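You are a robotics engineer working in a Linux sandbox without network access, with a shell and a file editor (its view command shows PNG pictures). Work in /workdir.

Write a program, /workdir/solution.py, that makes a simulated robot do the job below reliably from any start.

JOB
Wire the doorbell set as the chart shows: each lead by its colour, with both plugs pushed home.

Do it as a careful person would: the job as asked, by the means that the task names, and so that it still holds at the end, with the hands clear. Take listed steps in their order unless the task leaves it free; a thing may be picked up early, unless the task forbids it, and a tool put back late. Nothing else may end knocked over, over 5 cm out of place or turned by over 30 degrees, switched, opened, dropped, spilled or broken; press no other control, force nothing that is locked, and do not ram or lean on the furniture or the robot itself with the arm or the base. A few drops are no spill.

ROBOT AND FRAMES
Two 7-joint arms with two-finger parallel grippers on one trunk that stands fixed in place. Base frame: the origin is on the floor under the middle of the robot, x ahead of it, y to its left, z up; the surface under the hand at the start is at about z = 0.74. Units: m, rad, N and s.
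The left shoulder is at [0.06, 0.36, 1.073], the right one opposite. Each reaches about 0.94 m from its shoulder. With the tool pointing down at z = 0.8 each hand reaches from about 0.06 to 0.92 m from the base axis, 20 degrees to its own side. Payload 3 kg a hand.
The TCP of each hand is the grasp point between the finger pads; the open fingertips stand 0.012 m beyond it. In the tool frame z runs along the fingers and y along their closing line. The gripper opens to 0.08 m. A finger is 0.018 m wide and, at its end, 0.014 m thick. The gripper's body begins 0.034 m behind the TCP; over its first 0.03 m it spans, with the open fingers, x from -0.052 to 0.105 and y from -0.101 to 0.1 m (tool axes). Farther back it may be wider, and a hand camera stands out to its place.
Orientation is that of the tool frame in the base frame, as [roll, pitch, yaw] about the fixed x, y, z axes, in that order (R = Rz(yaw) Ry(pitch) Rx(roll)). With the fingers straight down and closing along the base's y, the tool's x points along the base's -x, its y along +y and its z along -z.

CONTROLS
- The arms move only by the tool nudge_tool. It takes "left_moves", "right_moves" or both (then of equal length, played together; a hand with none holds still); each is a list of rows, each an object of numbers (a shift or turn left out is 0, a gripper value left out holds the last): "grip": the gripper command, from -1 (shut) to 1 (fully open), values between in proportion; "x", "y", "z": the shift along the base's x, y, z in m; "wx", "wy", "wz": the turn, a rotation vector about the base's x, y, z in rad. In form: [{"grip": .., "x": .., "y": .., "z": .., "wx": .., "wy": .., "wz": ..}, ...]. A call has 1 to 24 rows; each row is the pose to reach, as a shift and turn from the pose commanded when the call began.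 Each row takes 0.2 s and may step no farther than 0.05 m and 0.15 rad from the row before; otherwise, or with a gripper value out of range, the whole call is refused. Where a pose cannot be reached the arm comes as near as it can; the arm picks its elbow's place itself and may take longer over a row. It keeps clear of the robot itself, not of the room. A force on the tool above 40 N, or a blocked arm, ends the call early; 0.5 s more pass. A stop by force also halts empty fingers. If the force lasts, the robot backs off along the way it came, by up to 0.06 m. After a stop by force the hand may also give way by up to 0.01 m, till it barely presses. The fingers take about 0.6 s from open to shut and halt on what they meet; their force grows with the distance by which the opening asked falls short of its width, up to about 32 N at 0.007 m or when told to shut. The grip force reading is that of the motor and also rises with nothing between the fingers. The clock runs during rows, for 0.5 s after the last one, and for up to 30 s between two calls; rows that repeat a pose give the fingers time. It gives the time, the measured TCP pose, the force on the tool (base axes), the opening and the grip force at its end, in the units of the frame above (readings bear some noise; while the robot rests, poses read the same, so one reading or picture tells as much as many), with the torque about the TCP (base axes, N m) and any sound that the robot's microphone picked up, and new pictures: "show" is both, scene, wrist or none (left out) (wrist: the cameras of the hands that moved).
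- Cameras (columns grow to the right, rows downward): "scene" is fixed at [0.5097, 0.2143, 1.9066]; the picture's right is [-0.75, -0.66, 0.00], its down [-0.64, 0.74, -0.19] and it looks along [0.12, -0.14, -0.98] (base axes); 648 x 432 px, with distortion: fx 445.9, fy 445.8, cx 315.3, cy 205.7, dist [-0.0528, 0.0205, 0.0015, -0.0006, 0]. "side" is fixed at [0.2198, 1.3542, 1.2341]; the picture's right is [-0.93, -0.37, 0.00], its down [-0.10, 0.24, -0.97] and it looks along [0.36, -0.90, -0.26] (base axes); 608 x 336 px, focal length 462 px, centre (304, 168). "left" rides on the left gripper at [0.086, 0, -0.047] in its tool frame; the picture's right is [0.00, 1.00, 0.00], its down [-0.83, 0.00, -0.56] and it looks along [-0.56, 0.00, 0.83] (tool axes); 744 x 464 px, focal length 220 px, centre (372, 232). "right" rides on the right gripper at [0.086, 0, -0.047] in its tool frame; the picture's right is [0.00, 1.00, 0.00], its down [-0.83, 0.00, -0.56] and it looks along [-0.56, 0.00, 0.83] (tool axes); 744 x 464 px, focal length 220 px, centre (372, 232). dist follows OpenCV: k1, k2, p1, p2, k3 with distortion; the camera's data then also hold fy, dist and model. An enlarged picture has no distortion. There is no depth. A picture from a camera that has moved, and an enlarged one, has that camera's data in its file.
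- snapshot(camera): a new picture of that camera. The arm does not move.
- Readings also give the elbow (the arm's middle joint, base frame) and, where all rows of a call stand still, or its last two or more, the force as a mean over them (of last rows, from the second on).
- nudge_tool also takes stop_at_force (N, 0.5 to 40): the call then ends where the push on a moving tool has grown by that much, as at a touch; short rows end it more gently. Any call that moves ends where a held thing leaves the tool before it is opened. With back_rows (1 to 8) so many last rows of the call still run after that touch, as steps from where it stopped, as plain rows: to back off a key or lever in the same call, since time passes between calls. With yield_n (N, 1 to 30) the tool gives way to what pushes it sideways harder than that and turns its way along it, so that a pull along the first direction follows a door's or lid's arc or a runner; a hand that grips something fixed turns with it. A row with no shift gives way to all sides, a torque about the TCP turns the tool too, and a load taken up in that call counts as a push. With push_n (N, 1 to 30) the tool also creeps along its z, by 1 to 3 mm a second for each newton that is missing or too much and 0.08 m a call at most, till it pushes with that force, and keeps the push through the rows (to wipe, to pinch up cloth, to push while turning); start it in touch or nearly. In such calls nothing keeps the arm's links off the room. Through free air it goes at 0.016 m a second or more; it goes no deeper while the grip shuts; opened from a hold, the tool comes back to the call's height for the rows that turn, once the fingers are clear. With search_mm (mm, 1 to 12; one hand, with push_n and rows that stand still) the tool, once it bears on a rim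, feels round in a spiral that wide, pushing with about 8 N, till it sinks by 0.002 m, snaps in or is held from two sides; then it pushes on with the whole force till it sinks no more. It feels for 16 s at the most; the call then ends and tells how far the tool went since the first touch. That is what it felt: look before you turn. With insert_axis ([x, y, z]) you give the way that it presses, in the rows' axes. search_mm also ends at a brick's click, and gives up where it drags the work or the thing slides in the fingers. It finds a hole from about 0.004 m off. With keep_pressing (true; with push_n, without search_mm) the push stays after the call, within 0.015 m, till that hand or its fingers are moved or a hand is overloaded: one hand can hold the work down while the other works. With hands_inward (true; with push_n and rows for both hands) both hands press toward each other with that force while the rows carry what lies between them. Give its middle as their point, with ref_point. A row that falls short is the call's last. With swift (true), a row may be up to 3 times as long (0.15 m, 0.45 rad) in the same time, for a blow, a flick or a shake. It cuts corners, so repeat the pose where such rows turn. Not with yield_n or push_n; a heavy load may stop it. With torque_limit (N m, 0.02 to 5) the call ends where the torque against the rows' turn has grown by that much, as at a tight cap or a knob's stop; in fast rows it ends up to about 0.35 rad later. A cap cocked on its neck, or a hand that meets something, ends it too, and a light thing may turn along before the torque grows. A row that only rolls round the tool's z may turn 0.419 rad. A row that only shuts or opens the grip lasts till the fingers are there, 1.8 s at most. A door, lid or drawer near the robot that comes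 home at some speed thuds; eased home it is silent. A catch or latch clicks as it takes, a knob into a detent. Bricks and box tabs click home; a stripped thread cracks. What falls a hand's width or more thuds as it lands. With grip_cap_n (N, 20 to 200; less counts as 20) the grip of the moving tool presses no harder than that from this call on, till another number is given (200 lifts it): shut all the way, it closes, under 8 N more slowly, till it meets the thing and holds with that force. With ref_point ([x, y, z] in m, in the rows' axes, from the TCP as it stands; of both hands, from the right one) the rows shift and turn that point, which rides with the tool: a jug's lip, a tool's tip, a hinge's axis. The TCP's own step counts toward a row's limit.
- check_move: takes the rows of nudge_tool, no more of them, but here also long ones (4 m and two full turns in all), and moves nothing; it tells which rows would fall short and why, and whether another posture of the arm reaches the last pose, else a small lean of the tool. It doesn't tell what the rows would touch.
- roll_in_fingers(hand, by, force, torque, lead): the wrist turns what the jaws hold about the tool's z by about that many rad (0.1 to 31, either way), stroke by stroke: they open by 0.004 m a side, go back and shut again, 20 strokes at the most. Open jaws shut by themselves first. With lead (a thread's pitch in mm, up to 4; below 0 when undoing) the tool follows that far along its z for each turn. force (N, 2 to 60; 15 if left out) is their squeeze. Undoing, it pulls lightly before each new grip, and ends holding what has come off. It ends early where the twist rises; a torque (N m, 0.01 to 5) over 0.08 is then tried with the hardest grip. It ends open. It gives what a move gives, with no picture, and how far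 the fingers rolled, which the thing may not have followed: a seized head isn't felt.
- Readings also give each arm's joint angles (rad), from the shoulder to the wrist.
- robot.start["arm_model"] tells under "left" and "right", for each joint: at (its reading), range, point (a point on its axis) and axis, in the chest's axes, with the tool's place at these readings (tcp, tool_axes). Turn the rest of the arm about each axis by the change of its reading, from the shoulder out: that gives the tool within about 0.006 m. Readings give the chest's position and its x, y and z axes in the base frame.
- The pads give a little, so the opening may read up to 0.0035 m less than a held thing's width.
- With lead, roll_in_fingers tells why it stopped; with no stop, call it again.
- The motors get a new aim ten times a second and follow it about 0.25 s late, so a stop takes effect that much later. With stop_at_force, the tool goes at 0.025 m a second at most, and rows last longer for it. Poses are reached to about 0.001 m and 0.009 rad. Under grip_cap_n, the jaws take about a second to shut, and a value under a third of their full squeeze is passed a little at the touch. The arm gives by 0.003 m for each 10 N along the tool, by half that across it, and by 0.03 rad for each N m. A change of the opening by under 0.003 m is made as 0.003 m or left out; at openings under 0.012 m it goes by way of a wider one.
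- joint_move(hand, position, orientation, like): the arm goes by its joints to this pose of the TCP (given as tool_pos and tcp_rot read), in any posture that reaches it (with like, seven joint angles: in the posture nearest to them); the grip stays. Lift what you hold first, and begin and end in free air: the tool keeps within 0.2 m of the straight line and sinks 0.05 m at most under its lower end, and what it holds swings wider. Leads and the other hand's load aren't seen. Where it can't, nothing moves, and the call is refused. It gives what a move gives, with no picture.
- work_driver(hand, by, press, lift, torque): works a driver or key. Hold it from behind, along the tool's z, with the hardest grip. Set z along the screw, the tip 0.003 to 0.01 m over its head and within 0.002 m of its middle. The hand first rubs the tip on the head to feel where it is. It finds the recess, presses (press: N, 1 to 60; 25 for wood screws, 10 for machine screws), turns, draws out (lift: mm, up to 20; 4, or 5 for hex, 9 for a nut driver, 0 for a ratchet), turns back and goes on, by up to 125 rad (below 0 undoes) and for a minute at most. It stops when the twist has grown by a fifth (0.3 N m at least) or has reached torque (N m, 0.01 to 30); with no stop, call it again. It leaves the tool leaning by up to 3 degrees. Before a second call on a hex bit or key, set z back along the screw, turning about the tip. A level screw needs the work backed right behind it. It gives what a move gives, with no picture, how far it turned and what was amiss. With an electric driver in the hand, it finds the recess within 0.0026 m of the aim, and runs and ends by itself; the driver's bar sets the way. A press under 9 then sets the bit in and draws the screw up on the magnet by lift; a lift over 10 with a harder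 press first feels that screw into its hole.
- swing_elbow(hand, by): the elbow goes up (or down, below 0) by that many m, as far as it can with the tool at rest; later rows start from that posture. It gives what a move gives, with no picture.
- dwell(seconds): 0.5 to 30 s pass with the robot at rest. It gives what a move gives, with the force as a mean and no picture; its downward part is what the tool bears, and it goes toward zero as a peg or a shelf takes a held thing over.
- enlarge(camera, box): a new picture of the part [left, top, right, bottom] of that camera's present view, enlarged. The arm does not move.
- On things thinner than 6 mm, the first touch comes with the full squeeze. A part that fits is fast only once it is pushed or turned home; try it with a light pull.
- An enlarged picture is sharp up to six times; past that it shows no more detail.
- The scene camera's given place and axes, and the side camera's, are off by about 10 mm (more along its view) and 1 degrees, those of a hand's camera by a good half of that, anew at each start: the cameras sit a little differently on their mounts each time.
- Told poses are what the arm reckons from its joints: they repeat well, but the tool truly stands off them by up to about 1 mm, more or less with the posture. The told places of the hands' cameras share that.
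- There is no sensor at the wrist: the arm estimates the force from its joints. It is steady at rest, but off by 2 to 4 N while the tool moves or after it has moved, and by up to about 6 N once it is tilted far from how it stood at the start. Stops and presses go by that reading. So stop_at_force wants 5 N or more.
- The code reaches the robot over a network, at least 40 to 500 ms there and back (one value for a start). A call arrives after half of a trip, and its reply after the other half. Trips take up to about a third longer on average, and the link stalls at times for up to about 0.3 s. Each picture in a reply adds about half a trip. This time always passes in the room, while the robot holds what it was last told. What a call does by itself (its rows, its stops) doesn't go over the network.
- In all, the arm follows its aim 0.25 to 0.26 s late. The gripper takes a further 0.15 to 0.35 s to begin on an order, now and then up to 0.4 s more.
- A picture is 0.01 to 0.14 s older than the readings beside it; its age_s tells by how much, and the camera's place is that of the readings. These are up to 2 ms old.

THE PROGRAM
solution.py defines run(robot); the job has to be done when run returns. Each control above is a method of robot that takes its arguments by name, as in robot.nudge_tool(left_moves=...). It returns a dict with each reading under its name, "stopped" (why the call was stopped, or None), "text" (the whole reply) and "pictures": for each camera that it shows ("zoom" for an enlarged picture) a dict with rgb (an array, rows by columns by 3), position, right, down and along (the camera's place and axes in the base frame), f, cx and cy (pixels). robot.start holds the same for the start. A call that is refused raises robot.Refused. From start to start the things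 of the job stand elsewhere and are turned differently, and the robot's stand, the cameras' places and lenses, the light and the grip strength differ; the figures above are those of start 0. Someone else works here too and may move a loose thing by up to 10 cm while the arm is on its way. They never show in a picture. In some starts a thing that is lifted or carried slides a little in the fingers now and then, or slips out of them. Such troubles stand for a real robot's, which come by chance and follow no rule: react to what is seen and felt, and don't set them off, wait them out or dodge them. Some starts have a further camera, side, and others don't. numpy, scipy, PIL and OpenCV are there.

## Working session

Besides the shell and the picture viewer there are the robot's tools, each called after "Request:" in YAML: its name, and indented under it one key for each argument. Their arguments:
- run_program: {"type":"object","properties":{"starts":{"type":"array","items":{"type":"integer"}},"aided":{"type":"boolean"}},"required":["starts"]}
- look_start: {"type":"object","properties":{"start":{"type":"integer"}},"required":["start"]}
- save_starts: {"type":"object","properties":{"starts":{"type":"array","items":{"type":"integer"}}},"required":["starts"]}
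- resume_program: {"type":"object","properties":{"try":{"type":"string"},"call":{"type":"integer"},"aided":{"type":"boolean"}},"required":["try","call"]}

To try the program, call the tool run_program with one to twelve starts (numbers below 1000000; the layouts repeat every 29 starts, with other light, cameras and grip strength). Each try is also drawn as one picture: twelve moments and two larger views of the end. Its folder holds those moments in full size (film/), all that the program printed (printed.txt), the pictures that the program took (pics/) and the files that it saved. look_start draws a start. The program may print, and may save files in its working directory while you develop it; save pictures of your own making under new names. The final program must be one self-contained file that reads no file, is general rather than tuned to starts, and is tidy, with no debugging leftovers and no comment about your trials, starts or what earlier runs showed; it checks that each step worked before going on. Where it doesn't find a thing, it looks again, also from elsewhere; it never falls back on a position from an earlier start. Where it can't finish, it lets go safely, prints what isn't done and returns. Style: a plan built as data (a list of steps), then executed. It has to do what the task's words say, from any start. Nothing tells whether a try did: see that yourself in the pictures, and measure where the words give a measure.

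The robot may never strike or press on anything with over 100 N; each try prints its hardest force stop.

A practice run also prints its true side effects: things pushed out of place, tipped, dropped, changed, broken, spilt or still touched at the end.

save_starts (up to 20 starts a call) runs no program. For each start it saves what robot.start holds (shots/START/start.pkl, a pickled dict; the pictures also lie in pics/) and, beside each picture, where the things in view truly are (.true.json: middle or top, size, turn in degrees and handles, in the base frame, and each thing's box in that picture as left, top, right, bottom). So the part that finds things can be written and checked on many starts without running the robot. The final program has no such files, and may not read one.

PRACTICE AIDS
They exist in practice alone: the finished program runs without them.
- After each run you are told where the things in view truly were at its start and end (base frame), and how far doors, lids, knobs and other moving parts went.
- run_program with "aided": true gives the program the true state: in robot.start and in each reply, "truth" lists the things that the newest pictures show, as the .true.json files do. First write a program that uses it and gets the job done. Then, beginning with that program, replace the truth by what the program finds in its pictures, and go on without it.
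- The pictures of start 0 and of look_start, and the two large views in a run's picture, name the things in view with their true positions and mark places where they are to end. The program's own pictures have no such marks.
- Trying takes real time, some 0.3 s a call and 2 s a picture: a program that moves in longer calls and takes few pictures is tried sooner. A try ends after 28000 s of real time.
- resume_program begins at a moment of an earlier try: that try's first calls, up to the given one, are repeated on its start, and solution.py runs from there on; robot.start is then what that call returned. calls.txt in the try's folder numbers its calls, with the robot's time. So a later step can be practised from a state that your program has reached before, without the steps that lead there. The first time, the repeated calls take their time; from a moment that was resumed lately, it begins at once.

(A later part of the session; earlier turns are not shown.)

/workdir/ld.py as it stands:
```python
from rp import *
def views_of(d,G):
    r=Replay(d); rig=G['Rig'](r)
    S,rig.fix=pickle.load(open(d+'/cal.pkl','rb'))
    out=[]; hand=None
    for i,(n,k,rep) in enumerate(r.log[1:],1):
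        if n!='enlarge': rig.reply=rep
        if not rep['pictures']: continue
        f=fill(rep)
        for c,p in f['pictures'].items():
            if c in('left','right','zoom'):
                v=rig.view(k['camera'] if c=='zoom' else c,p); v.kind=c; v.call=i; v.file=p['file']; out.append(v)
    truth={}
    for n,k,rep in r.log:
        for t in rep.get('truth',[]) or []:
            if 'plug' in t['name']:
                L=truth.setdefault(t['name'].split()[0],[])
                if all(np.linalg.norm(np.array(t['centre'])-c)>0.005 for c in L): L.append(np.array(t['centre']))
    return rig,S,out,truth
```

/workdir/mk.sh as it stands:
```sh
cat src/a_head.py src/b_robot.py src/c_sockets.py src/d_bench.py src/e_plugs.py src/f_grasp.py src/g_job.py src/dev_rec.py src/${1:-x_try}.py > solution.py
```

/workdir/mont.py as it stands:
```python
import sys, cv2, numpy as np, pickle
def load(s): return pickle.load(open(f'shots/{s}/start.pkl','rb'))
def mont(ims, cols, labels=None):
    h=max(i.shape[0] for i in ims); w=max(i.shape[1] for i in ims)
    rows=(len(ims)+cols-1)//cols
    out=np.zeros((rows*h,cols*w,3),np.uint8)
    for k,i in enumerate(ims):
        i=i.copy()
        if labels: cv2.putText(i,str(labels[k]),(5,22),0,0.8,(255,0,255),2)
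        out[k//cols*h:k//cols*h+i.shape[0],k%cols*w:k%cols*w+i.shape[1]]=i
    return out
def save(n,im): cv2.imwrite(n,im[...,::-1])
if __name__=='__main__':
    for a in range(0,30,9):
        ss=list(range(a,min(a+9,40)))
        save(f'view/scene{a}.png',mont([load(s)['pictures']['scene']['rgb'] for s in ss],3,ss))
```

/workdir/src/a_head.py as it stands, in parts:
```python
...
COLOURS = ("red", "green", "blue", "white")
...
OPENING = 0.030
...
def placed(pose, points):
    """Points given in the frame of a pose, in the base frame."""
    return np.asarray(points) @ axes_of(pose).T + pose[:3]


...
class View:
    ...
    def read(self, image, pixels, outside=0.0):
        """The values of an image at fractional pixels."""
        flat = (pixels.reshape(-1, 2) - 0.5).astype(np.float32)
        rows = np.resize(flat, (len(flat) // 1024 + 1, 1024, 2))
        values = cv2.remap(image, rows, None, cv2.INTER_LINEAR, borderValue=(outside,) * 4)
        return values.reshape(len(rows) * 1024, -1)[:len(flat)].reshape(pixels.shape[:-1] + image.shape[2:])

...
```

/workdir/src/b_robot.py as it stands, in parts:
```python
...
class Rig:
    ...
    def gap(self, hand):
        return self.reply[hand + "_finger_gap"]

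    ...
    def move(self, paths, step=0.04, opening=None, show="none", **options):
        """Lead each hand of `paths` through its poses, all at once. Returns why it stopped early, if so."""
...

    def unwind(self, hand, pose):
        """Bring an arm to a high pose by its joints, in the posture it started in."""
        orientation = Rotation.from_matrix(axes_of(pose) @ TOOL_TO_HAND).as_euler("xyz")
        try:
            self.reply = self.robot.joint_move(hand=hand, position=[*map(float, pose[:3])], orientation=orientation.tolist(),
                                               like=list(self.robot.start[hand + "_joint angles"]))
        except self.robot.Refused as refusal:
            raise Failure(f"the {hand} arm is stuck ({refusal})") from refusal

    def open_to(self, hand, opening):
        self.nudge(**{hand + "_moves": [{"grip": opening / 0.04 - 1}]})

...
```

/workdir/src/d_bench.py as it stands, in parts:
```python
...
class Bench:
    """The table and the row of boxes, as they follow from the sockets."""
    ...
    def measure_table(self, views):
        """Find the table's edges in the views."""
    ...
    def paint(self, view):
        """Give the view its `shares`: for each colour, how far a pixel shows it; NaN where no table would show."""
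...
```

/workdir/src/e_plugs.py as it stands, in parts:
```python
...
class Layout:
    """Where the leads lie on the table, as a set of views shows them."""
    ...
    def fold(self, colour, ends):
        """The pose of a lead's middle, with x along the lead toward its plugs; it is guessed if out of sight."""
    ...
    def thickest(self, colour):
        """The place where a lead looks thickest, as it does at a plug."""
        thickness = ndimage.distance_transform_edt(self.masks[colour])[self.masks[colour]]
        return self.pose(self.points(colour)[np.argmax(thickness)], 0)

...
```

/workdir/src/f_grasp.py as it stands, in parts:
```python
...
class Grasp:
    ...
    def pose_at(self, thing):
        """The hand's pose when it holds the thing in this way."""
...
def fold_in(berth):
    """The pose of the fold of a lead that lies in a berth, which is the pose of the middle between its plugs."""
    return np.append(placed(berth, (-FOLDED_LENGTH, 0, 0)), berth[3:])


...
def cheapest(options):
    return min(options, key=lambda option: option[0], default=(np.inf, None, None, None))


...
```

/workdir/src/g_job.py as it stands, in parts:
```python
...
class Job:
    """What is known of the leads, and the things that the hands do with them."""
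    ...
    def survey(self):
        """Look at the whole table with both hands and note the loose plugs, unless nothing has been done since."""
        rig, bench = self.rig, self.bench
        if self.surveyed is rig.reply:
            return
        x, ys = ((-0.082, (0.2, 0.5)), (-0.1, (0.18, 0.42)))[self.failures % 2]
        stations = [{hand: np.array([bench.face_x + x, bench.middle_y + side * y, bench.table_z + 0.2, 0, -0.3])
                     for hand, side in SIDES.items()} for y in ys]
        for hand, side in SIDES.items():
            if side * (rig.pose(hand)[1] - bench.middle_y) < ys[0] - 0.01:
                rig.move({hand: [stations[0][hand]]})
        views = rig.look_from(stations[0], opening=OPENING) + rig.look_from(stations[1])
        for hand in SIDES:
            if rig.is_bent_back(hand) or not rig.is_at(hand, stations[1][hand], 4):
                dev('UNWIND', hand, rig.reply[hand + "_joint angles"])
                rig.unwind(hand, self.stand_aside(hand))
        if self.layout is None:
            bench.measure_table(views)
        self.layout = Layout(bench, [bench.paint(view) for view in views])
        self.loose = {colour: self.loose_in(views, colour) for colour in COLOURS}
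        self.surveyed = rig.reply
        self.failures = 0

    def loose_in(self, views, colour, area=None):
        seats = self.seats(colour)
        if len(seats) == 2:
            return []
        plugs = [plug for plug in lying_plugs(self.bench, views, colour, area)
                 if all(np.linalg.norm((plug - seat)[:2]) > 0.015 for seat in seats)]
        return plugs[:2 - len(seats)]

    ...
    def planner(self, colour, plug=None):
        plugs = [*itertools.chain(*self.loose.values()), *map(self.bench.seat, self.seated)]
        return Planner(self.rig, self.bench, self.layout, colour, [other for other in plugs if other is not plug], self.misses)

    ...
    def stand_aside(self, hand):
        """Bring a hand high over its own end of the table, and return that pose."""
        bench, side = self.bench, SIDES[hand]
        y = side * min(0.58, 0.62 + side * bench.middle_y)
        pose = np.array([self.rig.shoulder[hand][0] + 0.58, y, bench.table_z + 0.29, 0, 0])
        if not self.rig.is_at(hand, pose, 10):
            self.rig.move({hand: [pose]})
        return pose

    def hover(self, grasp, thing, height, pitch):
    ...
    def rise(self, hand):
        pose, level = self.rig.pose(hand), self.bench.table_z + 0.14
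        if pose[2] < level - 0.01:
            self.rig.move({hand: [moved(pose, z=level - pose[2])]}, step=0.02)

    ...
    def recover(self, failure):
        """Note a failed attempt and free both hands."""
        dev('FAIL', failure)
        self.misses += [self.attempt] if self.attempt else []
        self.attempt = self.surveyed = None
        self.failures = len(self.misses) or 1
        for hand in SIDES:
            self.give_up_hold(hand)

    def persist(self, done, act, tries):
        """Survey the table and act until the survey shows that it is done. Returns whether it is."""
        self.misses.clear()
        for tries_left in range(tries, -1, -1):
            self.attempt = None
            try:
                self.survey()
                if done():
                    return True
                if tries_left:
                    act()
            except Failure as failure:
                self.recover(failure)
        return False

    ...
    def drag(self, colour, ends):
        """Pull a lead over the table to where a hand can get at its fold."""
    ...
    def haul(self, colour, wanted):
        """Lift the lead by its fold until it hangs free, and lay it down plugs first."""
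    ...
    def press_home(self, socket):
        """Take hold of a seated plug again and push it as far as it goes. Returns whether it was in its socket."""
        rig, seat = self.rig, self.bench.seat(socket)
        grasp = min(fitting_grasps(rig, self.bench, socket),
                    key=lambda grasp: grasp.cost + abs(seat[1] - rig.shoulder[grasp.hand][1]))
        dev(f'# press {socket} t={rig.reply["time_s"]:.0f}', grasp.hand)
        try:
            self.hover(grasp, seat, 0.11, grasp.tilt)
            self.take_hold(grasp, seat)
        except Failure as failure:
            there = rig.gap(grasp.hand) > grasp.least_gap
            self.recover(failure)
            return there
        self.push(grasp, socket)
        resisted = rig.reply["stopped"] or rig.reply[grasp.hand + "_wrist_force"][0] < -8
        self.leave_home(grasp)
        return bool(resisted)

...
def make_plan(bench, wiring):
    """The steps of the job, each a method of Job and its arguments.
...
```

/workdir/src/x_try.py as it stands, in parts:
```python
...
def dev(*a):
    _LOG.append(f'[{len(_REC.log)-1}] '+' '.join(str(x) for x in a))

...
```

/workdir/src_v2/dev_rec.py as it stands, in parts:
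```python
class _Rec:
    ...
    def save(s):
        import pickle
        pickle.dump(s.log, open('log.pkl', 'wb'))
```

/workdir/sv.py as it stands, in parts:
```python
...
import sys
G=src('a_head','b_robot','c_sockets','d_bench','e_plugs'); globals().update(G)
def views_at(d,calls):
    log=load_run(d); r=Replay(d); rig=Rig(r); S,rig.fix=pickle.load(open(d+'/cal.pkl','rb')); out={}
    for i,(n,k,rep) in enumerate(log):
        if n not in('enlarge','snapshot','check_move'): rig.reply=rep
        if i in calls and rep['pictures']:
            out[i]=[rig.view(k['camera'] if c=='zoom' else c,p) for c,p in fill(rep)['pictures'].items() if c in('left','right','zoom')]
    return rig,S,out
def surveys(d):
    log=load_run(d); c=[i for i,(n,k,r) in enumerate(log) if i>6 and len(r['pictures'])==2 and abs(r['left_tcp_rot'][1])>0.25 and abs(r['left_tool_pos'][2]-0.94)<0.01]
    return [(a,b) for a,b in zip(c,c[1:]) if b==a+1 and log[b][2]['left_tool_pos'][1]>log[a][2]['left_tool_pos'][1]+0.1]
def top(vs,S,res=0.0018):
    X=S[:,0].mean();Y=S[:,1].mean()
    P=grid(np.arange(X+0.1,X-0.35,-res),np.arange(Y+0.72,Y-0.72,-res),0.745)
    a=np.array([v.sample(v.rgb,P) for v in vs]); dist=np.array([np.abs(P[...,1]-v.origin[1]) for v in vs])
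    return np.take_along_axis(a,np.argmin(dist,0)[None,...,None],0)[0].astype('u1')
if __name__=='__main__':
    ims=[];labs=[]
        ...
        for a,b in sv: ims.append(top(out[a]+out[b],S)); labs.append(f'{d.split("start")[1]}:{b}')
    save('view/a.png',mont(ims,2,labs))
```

```bash
cd /workdir && python - <<'E'
def sub(path, old, new, count=1):
    s=open(path).read(); assert old in s, (path, old[:60]); open(path,'w').write(s.replace(old,new,count))
sub('src/g_job.py','''        self.surveyed = rig.reply
        self.failures = 0
''','''        self.surveyed = rig.reply
''')
sub('src/g_job.py','''        self.failures = len(self.misses) or 1
''','''        self.failures += 1
''')
sub('src/g_job.py','''        self.misses.clear()
        for tries_left''','''        self.misses, self.failures = [], 0
        for tries_left''')
E
cat > t29.py <<'E'
"""t29.py run_start:call ... : offline plan of haul/drag for all leads at a survey"""
from sv import *
import glob,time
np.set_printoptions(precision=3, suppress=True, linewidth=200)
G=src('a_head','b_robot','c_sockets','d_bench','e_plugs','f_grasp','g_job'); G['dev']=print; globals().update(G)
wiring={'blue':(5,1),'green':(4,7),'red':(3,0),'white':(2,6)}
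def job_at(d,call=0):
    a,b=[p for p in surveys(d) if p[1]>=call][0]; a0,b0=surveys(d)[0]
    rig,S,out=views_at(d,[a,b,a0,b0]); rig.__class__=Rig; vs=out[a]+out[b]
    for v in vs+out[a0]+out[b0]: v.__class__=View
    B=Bench(S); J=Job(rig,B); B.measure_table(out[a0]+out[b0]); J.layout=Layout(B,[B.paint(v) for v in vs]); J.loose={k:J.loose_in(vs,k) for k in COLOURS}
    return J,B,S,vs
if __name__=='__main__':
  ims=[]
  for arg in sys.argv[1:]:
    d,*c=arg.split(':'); d='runs/'+d.replace('_','_start')
    J,B,S,vs=job_at(d,int(c[0]) if c else 0)
    im=top(vs,S).copy(); px=lambda p:(int((B.middle_y+0.72-p[1])/0.0018),int((B.face_x+0.1-p[0])/0.0018))
    for name,col,b in make_plan(B,wiring)[:4]:
        t=time.time(); ends=J.loose[col] or [J.layout.thickest(col)]
        f=J.layout.fold(col,ends); cv2.arrowedLine(im,px(f),px(placed(f,(0.05,0,0))),(0,0,0),1)
        cost,g,h,go=J.planner(col).haul(ends,b); kind='haul'
        if g is None:
            cost,g,h,go=cheapest(J.planner(col,p).drag(ends,p) for p in (None,*J.loose[col])); kind='drag'
            if g is None: print('  ',col,'none'); continue
            cv2.arrowedLine(im,px(g.pose_at(h)),px(g.pose_at(go)),(255,0,255),2)
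        elif col=='green': cv2.arrowedLine(im,px(fold_in(go)),px(go),(0,255,255),1)
        p=g.pose_at(h); cv2.line(im,px(placed(p,(0,0.02,-0.01))),px(placed(p,(0,-0.02,-0.01))),(255,0,255),2)
        print(arg,col,kind,round(cost,1),g.hand,g.way,g.tilt,round(time.time()-t,1),end=' | ')
    print(); ims.append(im)
  save('view/a.png',mont(ims,2,sys.argv[1:]))
E
python t29.py 011_{0,1,3,4,5,7,8,11,17,20,23,27} | sed 's/011_[0-9]* //2g'
```

```text
011_0 green drag 5.7 left sides 0.2 1.7 | red haul 0.2 right cable 0.0 0.6 | white haul 0.1 left cable 0.0 0.5 | blue drag 6.1 left cable 0.2 1.1 | 
011_1 green haul 0.1 left cable 0.0 0.8 | red haul 0.3 right cable 0.0 0.5 | white drag 2.1 left cable 0.0 3.0 | blue drag 1.7 left cable 0.0 2.7 | 
011_3 green drag 1.6 right cable 0.0 2.5 | red haul 0.4 right cable 0.0 0.2 | white haul 1.7 left cable 0.0 0.4 | blue haul 3.8 left cable 0.0 0.2 | 
011_4 green haul 7.9 right cable 0.0 0.4 | red haul 3.1 right cable 0.0 0.2 | white haul 0.5 left cable 0.0 0.6 | blue haul 5.2 left cable 0.35 0.2 | 
011_5 green haul 9.7 right cable 0.0 0.3 | red haul 0.3 right cable 0.0 0.2 | white haul 2.7 left cable 0.0 0.4 | blue haul 4.1 left cable 0.2 0.2 | 
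011_7 green haul 1.5 left cable 0.35 0.5 | red haul 1.5 right cable 0.35 0.2 | white drag 7.3 left sides 0.0 3.4 | blue haul 6.5 left cable 0.0 0.2 | 
011_8 green haul 1.1 left cable 0.35 1.1 | red haul 0.0 right cable 0.0 0.5 | white haul 7.6 left cable 0.35 0.7 | blue haul 3.8 left cable 0.0 0.3 | 
011_11 green haul 7.6 right cable 0.0 0.4 | red haul 0.3 right cable 0.0 0.2 | white haul 2.5 left cable 0.0 0.2 | blue haul 4.3 left cable 0.35 0.2 | 
011_17 green drag 3.1 left cable 0.0 2.6 | red haul 0.2 right cable 0.0 0.6 | white haul 3.4 left cable 0.0 0.5 | blue haul 4.4 left cable 0.0 0.3 | 
011_20 green haul 6.8 right cable 0.0 0.6 | red haul 0.2 right cable 0.0 0.3 | white drag 9.3 left sides 0.2 2.9 | blue haul 2.6 left cable 0.0 0.3 | 
011_23 green haul 6.2 right cable 0.0 0.4 | red haul 2.0 right cable 0.35 0.2 | white drag 1.8 left cable 0.0 3.2 | blue drag 6.1 left ends 0.15 1.7 | 
011_27 green haul 6.2 right cable 0.0 0.5 | red haul 1.8 right cable 0.35 0.2 | white haul 2.6 left cable 0.0 0.3 | blue haul 4.9 left cable 0.0 0.2 | 
```

View /workdir/view/a.png

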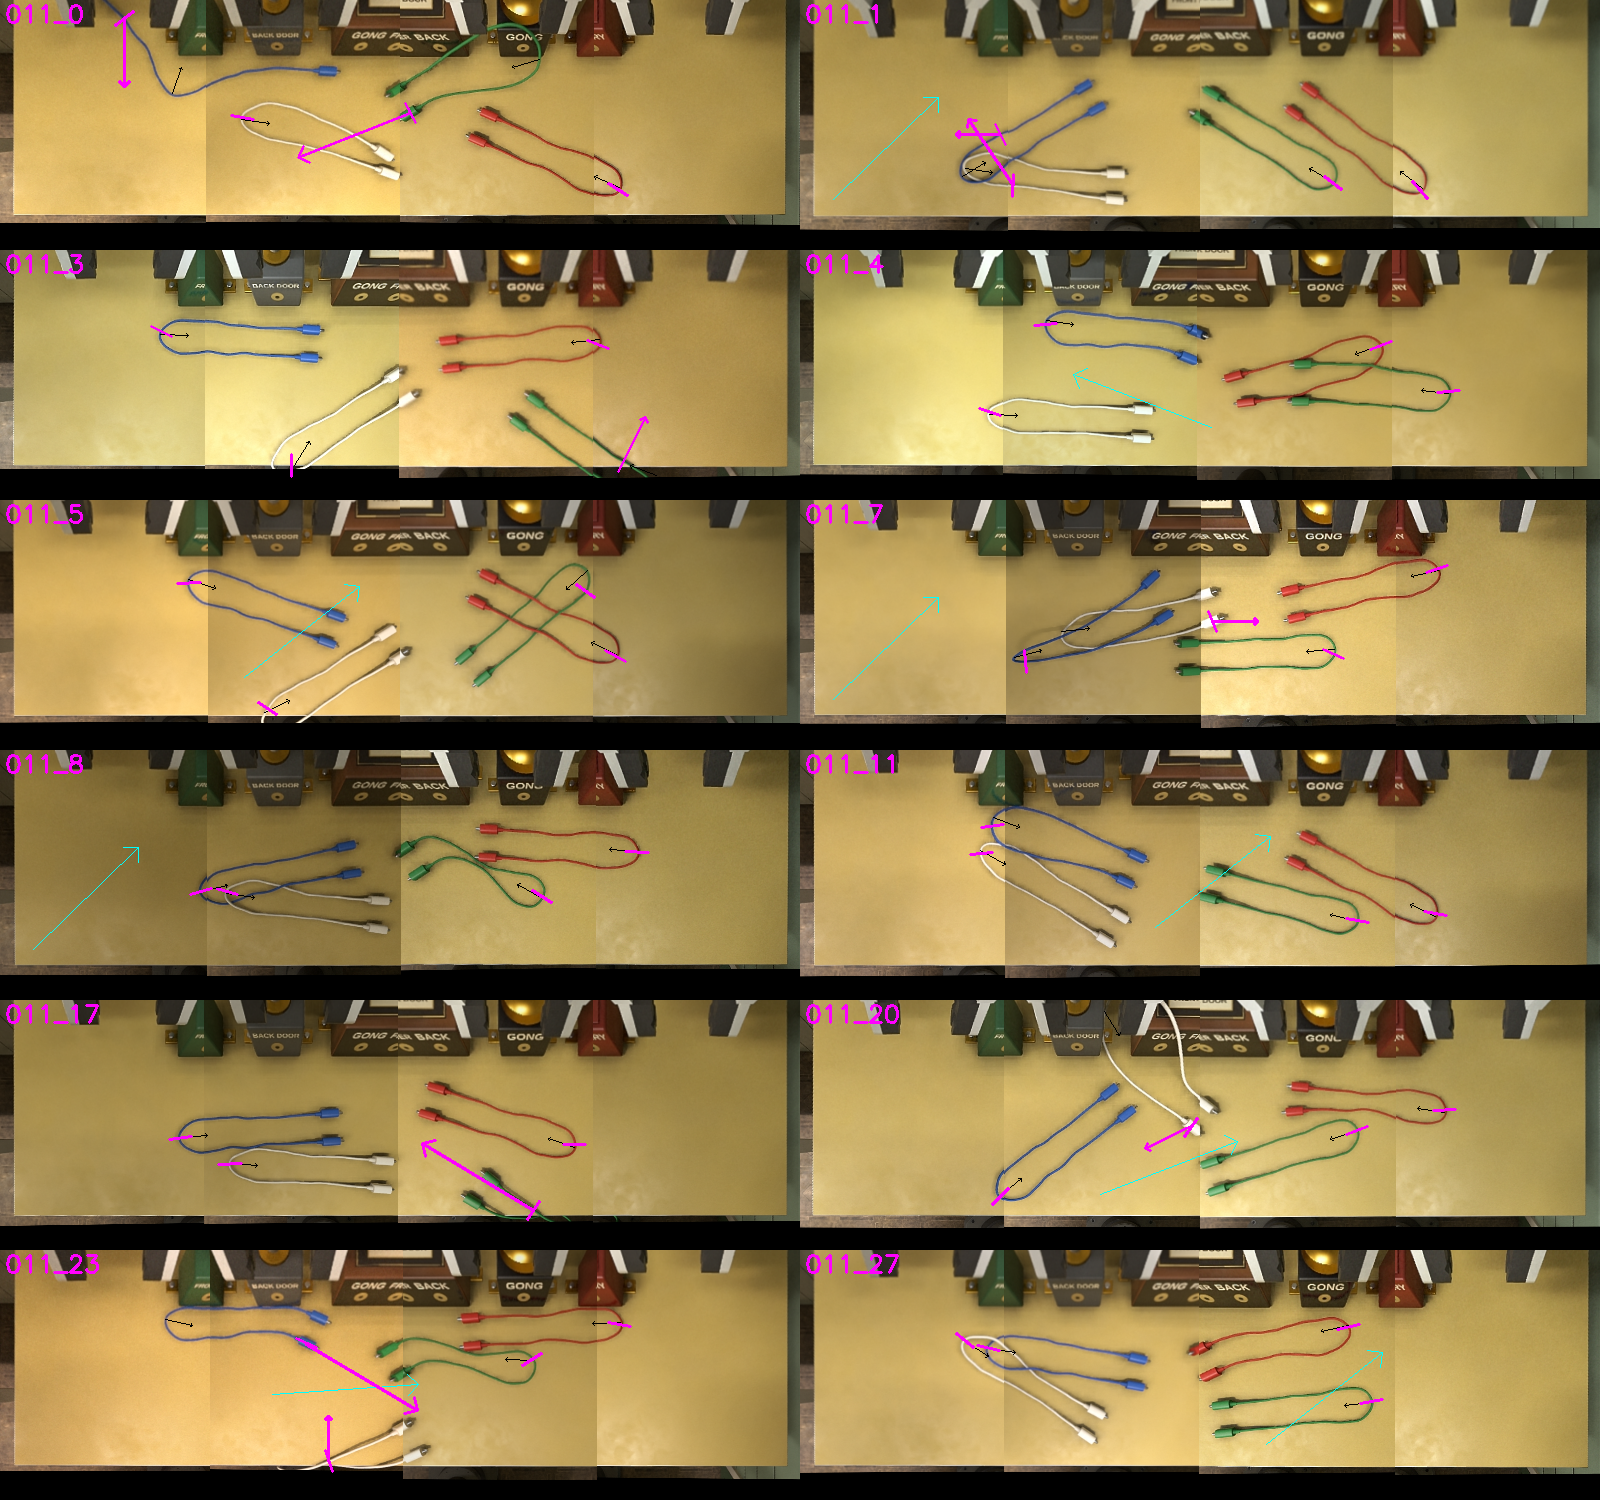

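```bash
cd /workdir && python - <<'E'
def sub(path, old, new, count=1):
    s=open(path).read(); assert old in s, (path, old[:60]); open(path,'w').write(s.replace(old,new,count))
sub('src/g_job.py','''            there = rig.gap(grasp.hand) > grasp.least_gap
            self.recover(failure)
            return there
''','''            dev('FAIL', failure)
            there = rig.gap(grasp.hand) > grasp.least_gap
            rig.open_to(grasp.hand, OPENING)
            self.rise(grasp.hand)
            return there
''')
sub('src/g_job.py','rig.unwind(hand, self.stand_aside(hand))','rig.unwind(hand)')
sub('src/g_job.py','''"""Bring a hand high over its own end of the table, and return that pose."""''','''"""Bring a hand high over its own end of the table."""''')
sub('src/g_job.py','''            self.rig.move({hand: [pose]})
        return pose
''','''            self.rig.move({hand: [pose]})
''')
sub('src/b_robot.py','''    def unwind(self, hand, pose):
        """Bring an arm to a high pose by its joints, in the posture it started in."""
''','''    def unwind(self, hand):
        """Raise an arm and bring it, by its joints, into the posture that it started in."""
        pose = np.array([*self.shoulder[hand] + (0.58, 0, 0.03), 0, 0])
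        self.move({hand: [pose]})
''')
E
sh mk.sh && python -c "import solution"
```

```text
(no output)
```

Request:
run_program:
  starts: [0,1,3,4,5,7,8,11,17,20,23,27]
  aided: true

```text
start 0: the program ran to its end; ended at 821 s after 381 calls; force stops 1, the hardest at 40 N; side effects: none; picture: runs/012_start0/film.png
truly, at the start (base frame, m): green lead middle [0.745, -0.171, 0.767]; green plug middle [0.675, -0.05, 0.747], turned 40.0 degrees; green plug middle [0.717, -0.022, 0.747], turned 39.0 degrees; white lead middle [0.639, 0.138, 0.743]; white plug middle [0.568, -0.006, 0.747], turned 154.0 degrees; white plug middle [0.603, 0.003, 0.747], turned 137.0 degrees; blue lead middle [0.775, 0.352, 0.744]; blue plug middle [0.92, 0.557, 0.748], turned -37.0 degrees; blue plug middle [0.748, 0.102, 0.747], turned -173.0 degrees; red lead middle [0.587, -0.32, 0.743]; red plug middle [0.626, -0.172, 0.747], turned 149.0 degrees; red plug middle [0.672, -0.192, 0.747], turned 141.0 degrees
truly, at the end (base frame, m): green lead middle [0.636, 0.171, 0.756]; green plug middle [0.763, 0.33, 0.77], turned 90.0 degrees; green plug middle [0.763, -0.002, 0.77], turned 90.0 degrees; white lead middle [0.631, 0.04, 0.752]; white plug middle [0.763, -0.114, 0.77], turned 91.0 degrees; white plug middle [0.763, 0.19, 0.77], turned -173.0 degrees; blue lead middle [0.633, -0.095, 0.752]; blue plug middle [0.763, 0.054, 0.77], turned 97.0 degrees; blue plug middle [0.763, -0.25, 0.77], turned -89.0 degrees; red lead middle [0.638, -0.225, 0.753]; red plug middle [0.763, -0.058, 0.77], turned -90.0 degrees; red plug middle [0.763, -0.39, 0.77], turned 90.0 degrees
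8 seated

start 1: the program ran to its end; ended at 1002 s after 425 calls; force stops 0; side effects: none; picture: runs/012_start1/film.png
truly, at the start (base frame, m): green lead middle [0.61, -0.122, 0.743]; green plug middle [0.666, 0.021, 0.747], turned 142.0 degrees; green plug middle [0.709, -0.005, 0.747], turned -21.0 degrees; white lead middle [0.562, 0.325, 0.743]; white plug middle [0.521, 0.176, 0.747], turned 168.0 degrees; white plug middle [0.567, 0.174, 0.747], turned 173.0 degrees; blue lead middle [0.624, 0.349, 0.744]; blue plug middle [0.682, 0.207, 0.747], turned 34.0 degrees; blue plug middle [0.721, 0.231, 0.747], turned 36.0 degrees; red lead middle [0.607, -0.287, 0.743]; red plug middle [0.674, -0.149, 0.747], turned 138.0 degrees; red plug middle [0.715, -0.178, 0.747], turned 131.0 degrees
truly, at the end (base frame, m): green lead middle [0.671, 0.209, 0.77]; green plug middle [0.763, 0.38, 0.77], turned -87.0 degrees; green plug middle [0.763, 0.048, 0.769], turned -106.0 degrees; white lead middle [0.632, 0.08, 0.752]; white plug middle [0.763, -0.064, 0.77], turned -91.0 degrees; white plug middle [0.763, 0.24, 0.77], turned -90.0 degrees; blue lead middle [0.632, -0.047, 0.751]; blue plug middle [0.763, -0.2, 0.77], turned 90.0 degrees; blue plug middle [0.763, 0.104, 0.77], turned -87.0 degrees; red lead middle [0.638, -0.175, 0.752]; red plug middle [0.763, -0.008, 0.77], turned -88.0 degrees; red plug middle [0.763, -0.34, 0.77], turned -20.0 degrees
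8 seated

start 3: the program ran to its end; ended at 802 s after 390 calls; force stops 2, the hardest at 40 N; side effects: none; picture: runs/012_start3/film.png
truly, at the start (base frame, m): green lead middle [0.401, -0.48, 0.739]; green plug middle [0.469, -0.343, 0.748], turned -35.0 degrees; green plug middle [0.509, -0.372, 0.748], turned -35.0 degrees; white lead middle [0.45, -0.004, 0.743]; white plug middle [0.511, -0.145, 0.747], turned -154.0 degrees; white plug middle [0.553, -0.118, 0.747], turned -154.0 degrees; blue lead middle [0.619, 0.185, 0.743]; blue plug middle [0.583, 0.035, 0.747], turned 167.0 degrees; blue plug middle [0.633, 0.032, 0.747], turned 12.0 degrees; red lead middle [0.607, -0.372, 0.743]; red plug middle [0.566, -0.224, 0.747], turned 179.0 degrees; red plug middle [0.616, -0.219, 0.747], turned 171.0 degrees
truly, at the end (base frame, m): green lead middle [0.573, 0.063, 0.769]; green plug middle [0.663, 0.23, 0.77], turned 94.0 degrees; green plug middle [0.663, -0.102, 0.77], turned -113.0 degrees; white lead middle [0.532, -0.06, 0.751]; white plug middle [0.663, -0.214, 0.77], turned -133.0 degrees; white plug middle [0.663, 0.09, 0.769], turned -154.0 degrees; blue lead middle [0.533, -0.197, 0.75]; blue plug middle [0.663, -0.35, 0.77], turned 178.0 degrees; blue plug middle [0.663, -0.046, 0.77], turned 96.0 degrees; red lead middle [0.538, -0.325, 0.753]; red plug middle [0.663, -0.158, 0.77], turned -46.0 degrees; red plug middle [0.663, -0.49, 0.77], turned 92.0 degrees
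8 seated

start 4: the program ran to its end; ended at 1045 s after 463 calls; force stops 1, the hardest at 40 N; side effects: none; picture: runs/012_start4/film.png
truly, at the start (base frame, m): green lead middle [0.531, -0.464, 0.744]; green plug middle [0.507, -0.311, 0.747], turned 51.0 degrees; green plug middle [0.573, -0.315, 0.747], turned 8.0 degrees; white lead middle [0.475, 0.129, 0.743]; white plug middle [0.441, -0.021, 0.747], turned 170.0 degrees; white plug middle [0.491, -0.024, 0.747], turned 16.0 degrees; blue lead middle [0.634, 0.033, 0.743]; blue plug middle [0.584, -0.105, 0.747], turned 152.0 degrees; blue plug middle [0.63, -0.124, 0.747], turned -14.0 degrees; red lead middle [0.569, -0.349, 0.743]; red plug middle [0.505, -0.215, 0.747], turned 16.0 degrees; red plug middle [0.552, -0.193, 0.747], turned -171.0 degrees; wiring chart middle [0.914, -0.009, 0.873], turned -90.0 degrees
truly, at the end (base frame, m): green lead middle [0.538, 0.068, 0.753]; green plug middle [0.663, 0.23, 0.77], turned 82.0 degrees; green plug middle [0.663, -0.102, 0.77], turned -91.0 degrees; white lead middle [0.531, -0.061, 0.751]; white plug middle [0.663, -0.214, 0.77], turned 93.0 degrees; white plug middle [0.663, 0.09, 0.77], turned -94.0 degrees; blue lead middle [0.56, -0.196, 0.751]; blue plug middle [0.663, -0.046, 0.77], turned 95.0 degrees; blue plug middle [0.663, -0.35, 0.77], turned 98.0 degrees; red lead middle [0.538, -0.324, 0.751]; red plug middle [0.663, -0.158, 0.77], turned -89.0 degrees; red plug middle [0.662, -0.49, 0.769], turned 5.0 degrees
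8 seated

start 5: the program ran to its end; ended at 912 s after 380 calls; force stops 1, the hardest at 40 N; side effects: none; picture: runs/012_start5/film.png
truly, at the start (base frame, m): green lead middle [0.677, -0.379, 0.744]; green plug middle [0.559, -0.28, 0.747], turned -146.0 degrees; green plug middle [0.598, -0.248, 0.747], turned -147.0 degrees; white lead middle [0.536, 0.014, 0.743]; white plug middle [0.596, -0.128, 0.747], turned -154.0 degrees; white plug middle [0.638, -0.101, 0.747], turned -154.0 degrees; blue lead middle [0.697, 0.138, 0.743]; blue plug middle [0.623, 0.004, 0.747], turned 151.0 degrees; blue plug middle [0.67, -0.013, 0.747], turned -3.0 degrees; red lead middle [0.649, -0.417, 0.744]; red plug middle [0.692, -0.27, 0.747], turned -28.0 degrees; red plug middle [0.738, -0.291, 0.748], turned -83.0 degrees
truly, at the end (base frame, m): green lead middle [0.638, 0.065, 0.751]; green plug middle [0.763, 0.23, 0.769], turned -10.0 degrees; green plug middle [0.763, -0.102, 0.77], turned -89.0 degrees; white lead middle [0.657, -0.062, 0.753]; white plug middle [0.763, 0.09, 0.77], turned -91.0 degrees; white plug middle [0.763, -0.214, 0.77], turned 164.0 degrees; blue lead middle [0.634, -0.196, 0.75]; blue plug middle [0.763, -0.35, 0.77], turned -101.0 degrees; blue plug middle [0.763, -0.046, 0.77], turned 132.0 degrees; red lead middle [0.638, -0.323, 0.753]; red plug middle [0.763, -0.158, 0.77], turned 73.0 degrees; red plug middle [0.763, -0.49, 0.77], turned -82.0 degrees
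8 seated

start 7: the program ran to its end; ended at 876 s after 364 calls; force stops 0; side effects: none; picture: runs/012_start7/film.png
truly, at the start (base frame, m): green lead middle [0.602, -0.158, 0.743]; green plug middle [0.57, -0.008, 0.747], turned 176.0 degrees; green plug middle [0.62, -0.006, 0.747], turned 26.0 degrees; white lead middle [0.651, 0.1, 0.743]; white plug middle [0.659, -0.054, 0.747], turned 28.0 degrees; white plug middle [0.708, -0.041, 0.747], turned 25.0 degrees; blue lead middle [0.631, 0.183, 0.756]; blue plug middle [0.666, 0.039, 0.748], turned -148.0 degrees; blue plug middle [0.733, 0.062, 0.748], turned -137.0 degrees; red lead middle [0.725, -0.347, 0.743]; red plug middle [0.666, -0.205, 0.747], turned -174.0 degrees; red plug middle [0.715, -0.193, 0.747], turned 179.0 degrees
truly, at the end (base frame, m): green lead middle [0.676, 0.163, 0.758]; green plug middle [0.763, 0.33, 0.77], turned -76.0 degrees; green plug middle [0.763, -0.002, 0.77], turned 87.0 degrees; white lead middle [0.631, 0.04, 0.751]; white plug middle [0.763, -0.114, 0.77], turned 94.0 degrees; white plug middle [0.763, 0.19, 0.77], turned 38.0 degrees; blue lead middle [0.633, -0.099, 0.749]; blue plug middle [0.763, -0.25, 0.77], turned -132.0 degrees; blue plug middle [0.763, 0.054, 0.77], turned -92.0 degrees; red lead middle [0.638, -0.224, 0.753]; red plug middle [0.763, -0.058, 0.77], turned 78.0 degrees; red plug middle [0.763, -0.39, 0.77], turned 36.0 degrees
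8 seated

start 8: the program ran to its end; ended at 1309 s after 608 calls; force stops 0; side effects: none; picture: runs/012_start8/film.png
truly, at the start (base frame, m): green lead middle [0.561, -0.235, 0.743]; green plug middle [0.557, -0.116, 0.747], turned -153.0 degrees; green plug middle [0.599, -0.088, 0.747], turned 40.0 degrees; white lead middle [0.503, 0.115, 0.744]; white plug middle [0.458, -0.034, 0.747], turned -2.0 degrees; white plug middle [0.508, -0.037, 0.747], turned 2.0 degrees; blue lead middle [0.549, 0.165, 0.744]; blue plug middle [0.555, 0.012, 0.747], turned -177.0 degrees; blue plug middle [0.604, 0.021, 0.747], turned 26.0 degrees; red lead middle [0.601, -0.391, 0.743]; red plug middle [0.584, -0.238, 0.747], turned 171.0 degrees; red plug middle [0.634, -0.241, 0.747], turned 163.0 degrees
truly, at the end (base frame, m): green lead middle [0.601, 0.141, 0.762]; green plug middle [0.663, -0.052, 0.77], turned 89.0 degrees; green plug middle [0.663, 0.28, 0.77], turned 90.0 degrees; white lead middle [0.531, -0.019, 0.752]; white plug middle [0.663, -0.164, 0.77], turned 164.0 degrees; white plug middle [0.663, 0.14, 0.77], turned 93.0 degrees; blue lead middle [0.532, -0.146, 0.75]; blue plug middle [0.663, -0.3, 0.77], turned 93.0 degrees; blue plug middle [0.663, 0.004, 0.77], turned 89.0 degrees; red lead middle [0.537, -0.275, 0.753]; red plug middle [0.663, -0.108, 0.77], turned -110.0 degrees; red plug middle [0.663, -0.44, 0.77], turned -59.0 degrees
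8 seated

start 11: the program ran to its end; ended at 849 s after 402 calls; force stops 0; side effects: none; picture: runs/012_start11/film.png
truly, at the start (base frame, m): green lead middle [0.598, -0.303, 0.743]; green plug middle [0.612, -0.15, 0.747], turned 159.0 degrees; green plug middle [0.66, -0.162, 0.747], turned -4.0 degrees; white lead middle [0.638, 0.159, 0.743]; white plug middle [0.538, 0.043, 0.747], turned 142.0 degrees; white plug middle [0.58, 0.017, 0.747], turned 120.0 degrees; blue lead middle [0.717, 0.137, 0.744]; blue plug middle [0.64, 0.008, 0.747], turned 148.0 degrees; blue plug middle [0.686, -0.014, 0.747], turned -18.0 degrees; red lead middle [0.629, -0.451, 0.743]; red plug middle [0.674, -0.304, 0.747], turned 147.0 degrees; red plug middle [0.718, -0.326, 0.747], turned 140.0 degrees
truly, at the end (base frame, m): green lead middle [0.638, 0.064, 0.752]; green plug middle [0.763, 0.23, 0.77], turned 44.0 degrees; green plug middle [0.763, -0.102, 0.769], turned 18.0 degrees; white lead middle [0.631, -0.062, 0.752]; white plug middle [0.763, -0.214, 0.77], turned 136.0 degrees; white plug middle [0.763, 0.09, 0.77], turned -98.0 degrees; blue lead middle [0.631, -0.198, 0.75]; blue plug middle [0.763, -0.35, 0.77], turned -171.0 degrees; blue plug middle [0.763, -0.046, 0.77], turned 137.0 degrees; red lead middle [0.638, -0.325, 0.753]; red plug middle [0.763, -0.158, 0.77], turned -24.0 degrees; red plug middle [0.763, -0.49, 0.77], turned 2.0 degrees
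8 seated

start 17: the program ran to its end; ended at 1563 s after 593 calls; force stops 1, the hardest at 40 N; side effects: bell green lead a on the floor; bell green lead b on the floor; picture: runs/012_start17/film.png
truly, at the start (base frame, m): green lead middle [0.467, -0.244, 0.701]; green plug middle [0.517, -0.111, 0.748], turned -31.0 degrees; green plug middle [0.556, -0.144, 0.747], turned -40.0 degrees; white lead middle [0.576, 0.207, 0.743]; white plug middle [0.54, 0.057, 0.747], turned 169.0 degrees; white plug middle [0.59, 0.054, 0.747], turned 152.0 degrees; blue lead middle [0.64, 0.299, 0.743]; blue plug middle [0.624, 0.146, 0.747], turned 171.0 degrees; blue plug middle [0.674, 0.149, 0.747], turned 22.0 degrees; red lead middle [0.648, -0.186, 0.743]; red plug middle [0.67, -0.034, 0.747], turned 155.0 degrees; red plug middle [0.718, -0.049, 0.747], turned 148.0 degrees
truly, at the end (base frame, m): green lead middle [0.468, 0.062, 0.004]; green plug middle [0.362, 0.03, 0.007], turned 138.0 degrees; green plug middle [0.32, -0.042, 0.007], turned 103.0 degrees; white lead middle [0.631, 0.086, 0.751]; white plug middle [0.763, -0.064, 0.77], turned -10.0 degrees; white plug middle [0.763, 0.24, 0.77], turned -151.0 degrees; blue lead middle [0.632, -0.048, 0.751]; blue plug middle [0.763, -0.2, 0.77], turned 69.0 degrees; blue plug middle [0.763, 0.104, 0.77], turned -88.0 degrees; red lead middle [0.643, -0.178, 0.76]; red plug middle [0.763, -0.008, 0.77], turned 90.0 degrees; red plug middle [0.763, -0.34, 0.77], turned -90.0 degrees
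6 seated

start 20: the program ran to its end; ended at 1485 s after 615 calls; force stops 0; side effects: bell white lead a on the floor; bell white lead b on the floor; picture: runs/012_start20/film.png
truly, at the start (base frame, m): green lead middle [0.61, -0.155, 0.743]; green plug middle [0.54, -0.017, 0.747], turned -169.0 degrees; green plug middle [0.589, -0.004, 0.747], turned 44.0 degrees; white lead middle [0.766, 0.124, 0.768]; white plug middle [0.65, 0.035, 0.747], turned 137.0 degrees; white plug middle [0.69, 0.005, 0.747], turned 136.0 degrees; blue lead middle [0.598, 0.288, 0.743]; blue plug middle [0.672, 0.153, 0.747], turned -152.0 degrees; blue plug middle [0.711, 0.184, 0.747], turned 54.0 degrees; red lead middle [0.693, -0.307, 0.743]; red plug middle [0.679, -0.152, 0.747], turned 178.0 degrees; red plug middle [0.723, -0.162, 0.747], turned 10.0 degrees
truly, at the end (base frame, m): green lead middle [0.638, 0.215, 0.751]; green plug middle [0.763, 0.38, 0.77], turned -23.0 degrees; green plug middle [0.763, 0.048, 0.77], turned 67.0 degrees; white lead middle [0.541, -0.161, 0.007]; white plug middle [0.453, -0.135, 0.008], turned -77.0 degrees; white plug middle [0.402, -0.062, 0.008], turned -116.0 degrees; blue lead middle [0.632, -0.048, 0.75]; blue plug middle [0.763, -0.2, 0.77], turned 91.0 degrees; blue plug middle [0.763, 0.104, 0.77], turned -95.0 degrees; red lead middle [0.654, -0.17, 0.772]; red plug middle [0.763, -0.008, 0.77], turned -97.0 degrees; red plug middle [0.763, -0.34, 0.77], turned -90.0 degrees
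6 seated

start 23: the program ran to its end; ended at 1287 s after 539 calls; force stops 1, the hardest at 40 N; side effects: none; picture: runs/012_start23/film.png
truly, at the start (base frame, m): green lead middle [0.632, -0.26, 0.743]; green plug middle [0.604, -0.129, 0.747], turned -156.0 degrees; green plug middle [0.647, -0.104, 0.747], turned 37.0 degrees; white lead middle [0.435, -0.009, 0.719]; white plug middle [0.461, -0.158, 0.747], turned -157.0 degrees; white plug middle [0.509, -0.132, 0.747], turned -150.0 degrees; blue lead middle [0.7, 0.176, 0.743]; blue plug middle [0.659, 0.039, 0.747], turned 148.0 degrees; blue plug middle [0.705, 0.018, 0.747], turned -10.0 degrees; red lead middle [0.691, -0.411, 0.743]; red plug middle [0.656, -0.262, 0.747], turned 178.0 degrees; red plug middle [0.705, -0.257, 0.747], turned 174.0 degrees
truly, at the end (base frame, m): green lead middle [0.592, 0.076, 0.753]; green plug middle [0.713, 0.23, 0.77], turned 86.0 degrees; green plug middle [0.713, -0.102, 0.77], turned 84.0 degrees; white lead middle [0.581, -0.059, 0.751]; white plug middle [0.713, -0.214, 0.77], turned 163.0 degrees; white plug middle [0.713, 0.09, 0.77], turned -93.0 degrees; blue lead middle [0.585, -0.205, 0.751]; blue plug middle [0.713, -0.35, 0.77], turned 91.0 degrees; blue plug middle [0.713, -0.046, 0.77], turned -90.0 degrees; red lead middle [0.588, -0.325, 0.752]; red plug middle [0.713, -0.158, 0.77], turned -97.0 degrees; red plug middle [0.713, -0.49, 0.77], turned 76.0 degrees
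8 seated

start 27: the program ran to its end; ended at 790 s after 378 calls; force stops 0; side effects: none; picture: runs/012_start27/film.png
truly, at the start (base frame, m): green lead middle [0.594, -0.224, 0.743]; green plug middle [0.552, -0.076, 0.747], turned 179.0 degrees; green plug middle [0.602, -0.071, 0.747], turned 15.0 degrees; white lead middle [0.65, 0.293, 0.744]; white plug middle [0.546, 0.175, 0.747], turned 139.0 degrees; white plug middle [0.589, 0.158, 0.747], turned 146.0 degrees; blue lead middle [0.685, 0.236, 0.744]; blue plug middle [0.635, 0.089, 0.747], turned -4.0 degrees; blue plug middle [0.683, 0.085, 0.747], turned -7.0 degrees; red lead middle [0.718, -0.184, 0.743]; red plug middle [0.657, -0.05, 0.747], turned -161.0 degrees; red plug middle [0.702, -0.028, 0.747], turned -162.0 degrees
truly, at the end (base frame, m): green lead middle [0.638, 0.165, 0.752]; green plug middle [0.763, 0.33, 0.77], turned 123.0 degrees; green plug middle [0.763, -0.002, 0.77], turned -27.0 degrees; white lead middle [0.631, 0.042, 0.751]; white plug middle [0.763, -0.114, 0.77], turned 90.0 degrees; white plug middle [0.763, 0.19, 0.77], turned -92.0 degrees; blue lead middle [0.632, -0.099, 0.751]; blue plug middle [0.763, -0.25, 0.77], turned -91.0 degrees; blue plug middle [0.763, 0.054, 0.77], turned -70.0 degrees; red lead middle [0.638, -0.219, 0.753]; red plug middle [0.763, -0.058, 0.77], turned 90.0 degrees; red plug middle [0.763, -0.39, 0.77], turned 10.0 degrees
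8 seated
```

```bash
cd /workdir && grep -E '#|FAIL|UNW|STOP|cable|lies|GAVE' runs/012_start17/dev.txt | head -24 | cut -c1-150; echo; grep -E '#|FAIL|UNW|STOP|cable|lies|GAVE' runs/012_start20/dev.txt | head -50 | cut -c1-150; python sv.py 012_17:0:75 012_20:40:190
```

```text
[8] # drag green t=25 [ 0.499 -0.22   4.125] 3.1 left cable 0.0 [ 0.619 -0.02   4.105]
[13] cable 0.99 0.001 0.004 -0.0
[26] # drag green t=80 [ 0.505 -0.078 -2.486] 1.5 left cable 0.0 [ 0.585 -0.118 -1.994]
[32] cable 1.0 0.001 0.006 -0.15
[44] FAIL the green lead is not to be seen
[46] FAIL the green lead is not to be seen
[48] FAIL the green lead is not to be seen
[50] FAIL the green lead is not to be seen
[52] FAIL the green lead is not to be seen
[54] FAIL the green lead is not to be seen
[56] FAIL the green lead is not to be seen
[58] GAVE UP lay_out ['green']
[58] # haul red t=188 [ 0.614 -0.296  1.263] 0.2 right 0.0 [0.001 0.004] 1.4 [ 0.649 -0.34   1.05 ]
[64] cable 0.84 0.0 -0.002 -0.0
[71] FAIL the lead is caught (stopped in row 22 (right hand): the arm was blocked (forearm on something outside); the commanded pose is now the measur
[77] # haul red t=241 [ 0.738 -0.013 -1.971] 3.1 right 0.35 [-0.004 -0.001] 2.1 [ 0.669 -0.28   1.05 ]
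[82] cable 0.92 0.01 0.034 -0.3
[90] FAIL the lead is caught (stopped in row 5 (right hand): the arm was blocked (forearm on something outside); the commanded pose is now the measure
[96] # haul red t=294 [ 0.541 -0.514  0.983] 0.8 right 0.0 [-0.     0.006] 1.6 [ 0.649 -0.34   1.05 ]
[102] cable 0.91 -0.002 0.034 0.15
[114] lies red 1 [0.075 0.55    inf 0.069]
[114] # haul white t=341 [ 0.585  0.326 -1.647] 3.4 left 0.0 [-0.    -0.002] -1.4 [ 0.664  0.27  -1.05 ]
[120] cable 0.87 0.0 0.0 -0.0
[134] lies white 1 [0.073 0.045 0.624 0.084]

[8] # haul green t=20 [ 0.641 -0.264  1.869] 6.8 right 0.0 [ 0.001 -0.001] -4.7 [ 0.624 -0.047 -1.2  ]
[14] cable 0.92 0.003 -0.002 -0.0
[29] lies green 1 [0.559 0.411   inf 0.126]
[29] # haul green t=73 [ 0.528  0.203 -1.137] 0.3 left 0.0 [ 0.    -0.005] -1.5 [ 0.703  0.49  -0.8  ]
[35] cable 0.99 0.0 0.0 -0.0
[49] lies green 2 [0.051 0.029   inf 0.095]
[49] # haul red t=121 [ 0.677 -0.42   1.435] 0.1 right 0.0 [ 0.001 -0.002] -1.4 [ 0.648 -0.34   1.05 ]
[54] cable 0.92 -0.001 0.002 0.15
[67] lies red 1 [0.113 1.079 0.821 0.068]
[67] # drag white t=158 [0.72  0.075 0.204] 9.0 left cable 0.2 [ 0.64  -0.085  0.228]
[72] cable 0.95 0.0 0.014 0.3
[84] # drag white t=197 [0.665 0.07  4.259] 5.7 left cable 0.0 [0.585 0.03  4.67 ]
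[89] cable 1.0 0.0 0.002 -0.0
[101] # drag white t=239 [0.709 0.116 6.26 ] 2.8 left cable 0.0 [0.549 0.036 7.283]
[106] cable 1.0 0.0 0.0 -0.0
[119] FAIL no hand can get at the white lead
[121] FAIL no hand can get at the white lead
[123] FAIL no hand can get at the white lead
[125] FAIL no hand can get at the white lead
[127] FAIL no hand can get at the white lead
[129] FAIL no hand can get at the white lead
[131] GAVE UP lay_out ['white']
[131] # haul blue t=327 [ 0.525  0.381 -0.898] 0.2 left 0.0 [ 0.001 -0.003] 1.8 [ 0.643  0.05  -1.05 ]
[136] cable 0.99 0.001 -0.002 -0.0
[149] lies blue 1 [0.056 0.038 0.356 0.104]
[149] FAIL no hand can get at the white lead
[151] FAIL no hand can get at the white lead
[153] FAIL no hand can get at the white lead
[155] FAIL no hand can get at the white lead
[157] FAIL no hand can get at the white lead
[159] FAIL no hand can get at the white lead
[161] FAIL no hand can get at the white lead
[163] FAIL no hand can get at the white lead
[165] FAIL no hand can get at the white lead
[167] GAVE UP lay_out ['white']
[167] lies blue 1 [0.056 0.058 0.356 0.104]
[167] # blue 5 t=439 [ 0.682  0.091 -1.091] 1.0 left sides [-0.005  0.   ] 0 0.25 None
[184] # blue 1 t=474 [ 0.598  0.028 -1.018] 2.7 right sides [-0.005  0.   ] 0 0.33 None
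[201] FAIL no hand can get at the white lead
[203] FAIL no hand can get at the white lead
[205] FAIL no hand can get at the white lead
[207] FAIL no hand can get at the white lead
[209] FAIL no hand can get at the white lead
[211] FAIL no hand can get at the white lead
[213] FAIL no hand can get at the white lead
[215] FAIL no hand can get at the white lead
[217] FAIL no hand can get at the white lead
[219] GAVE UP lay_out ['white']
[219] FAIL no hand can get at the white plug
[221] FAIL no hand can get at the white plug
```

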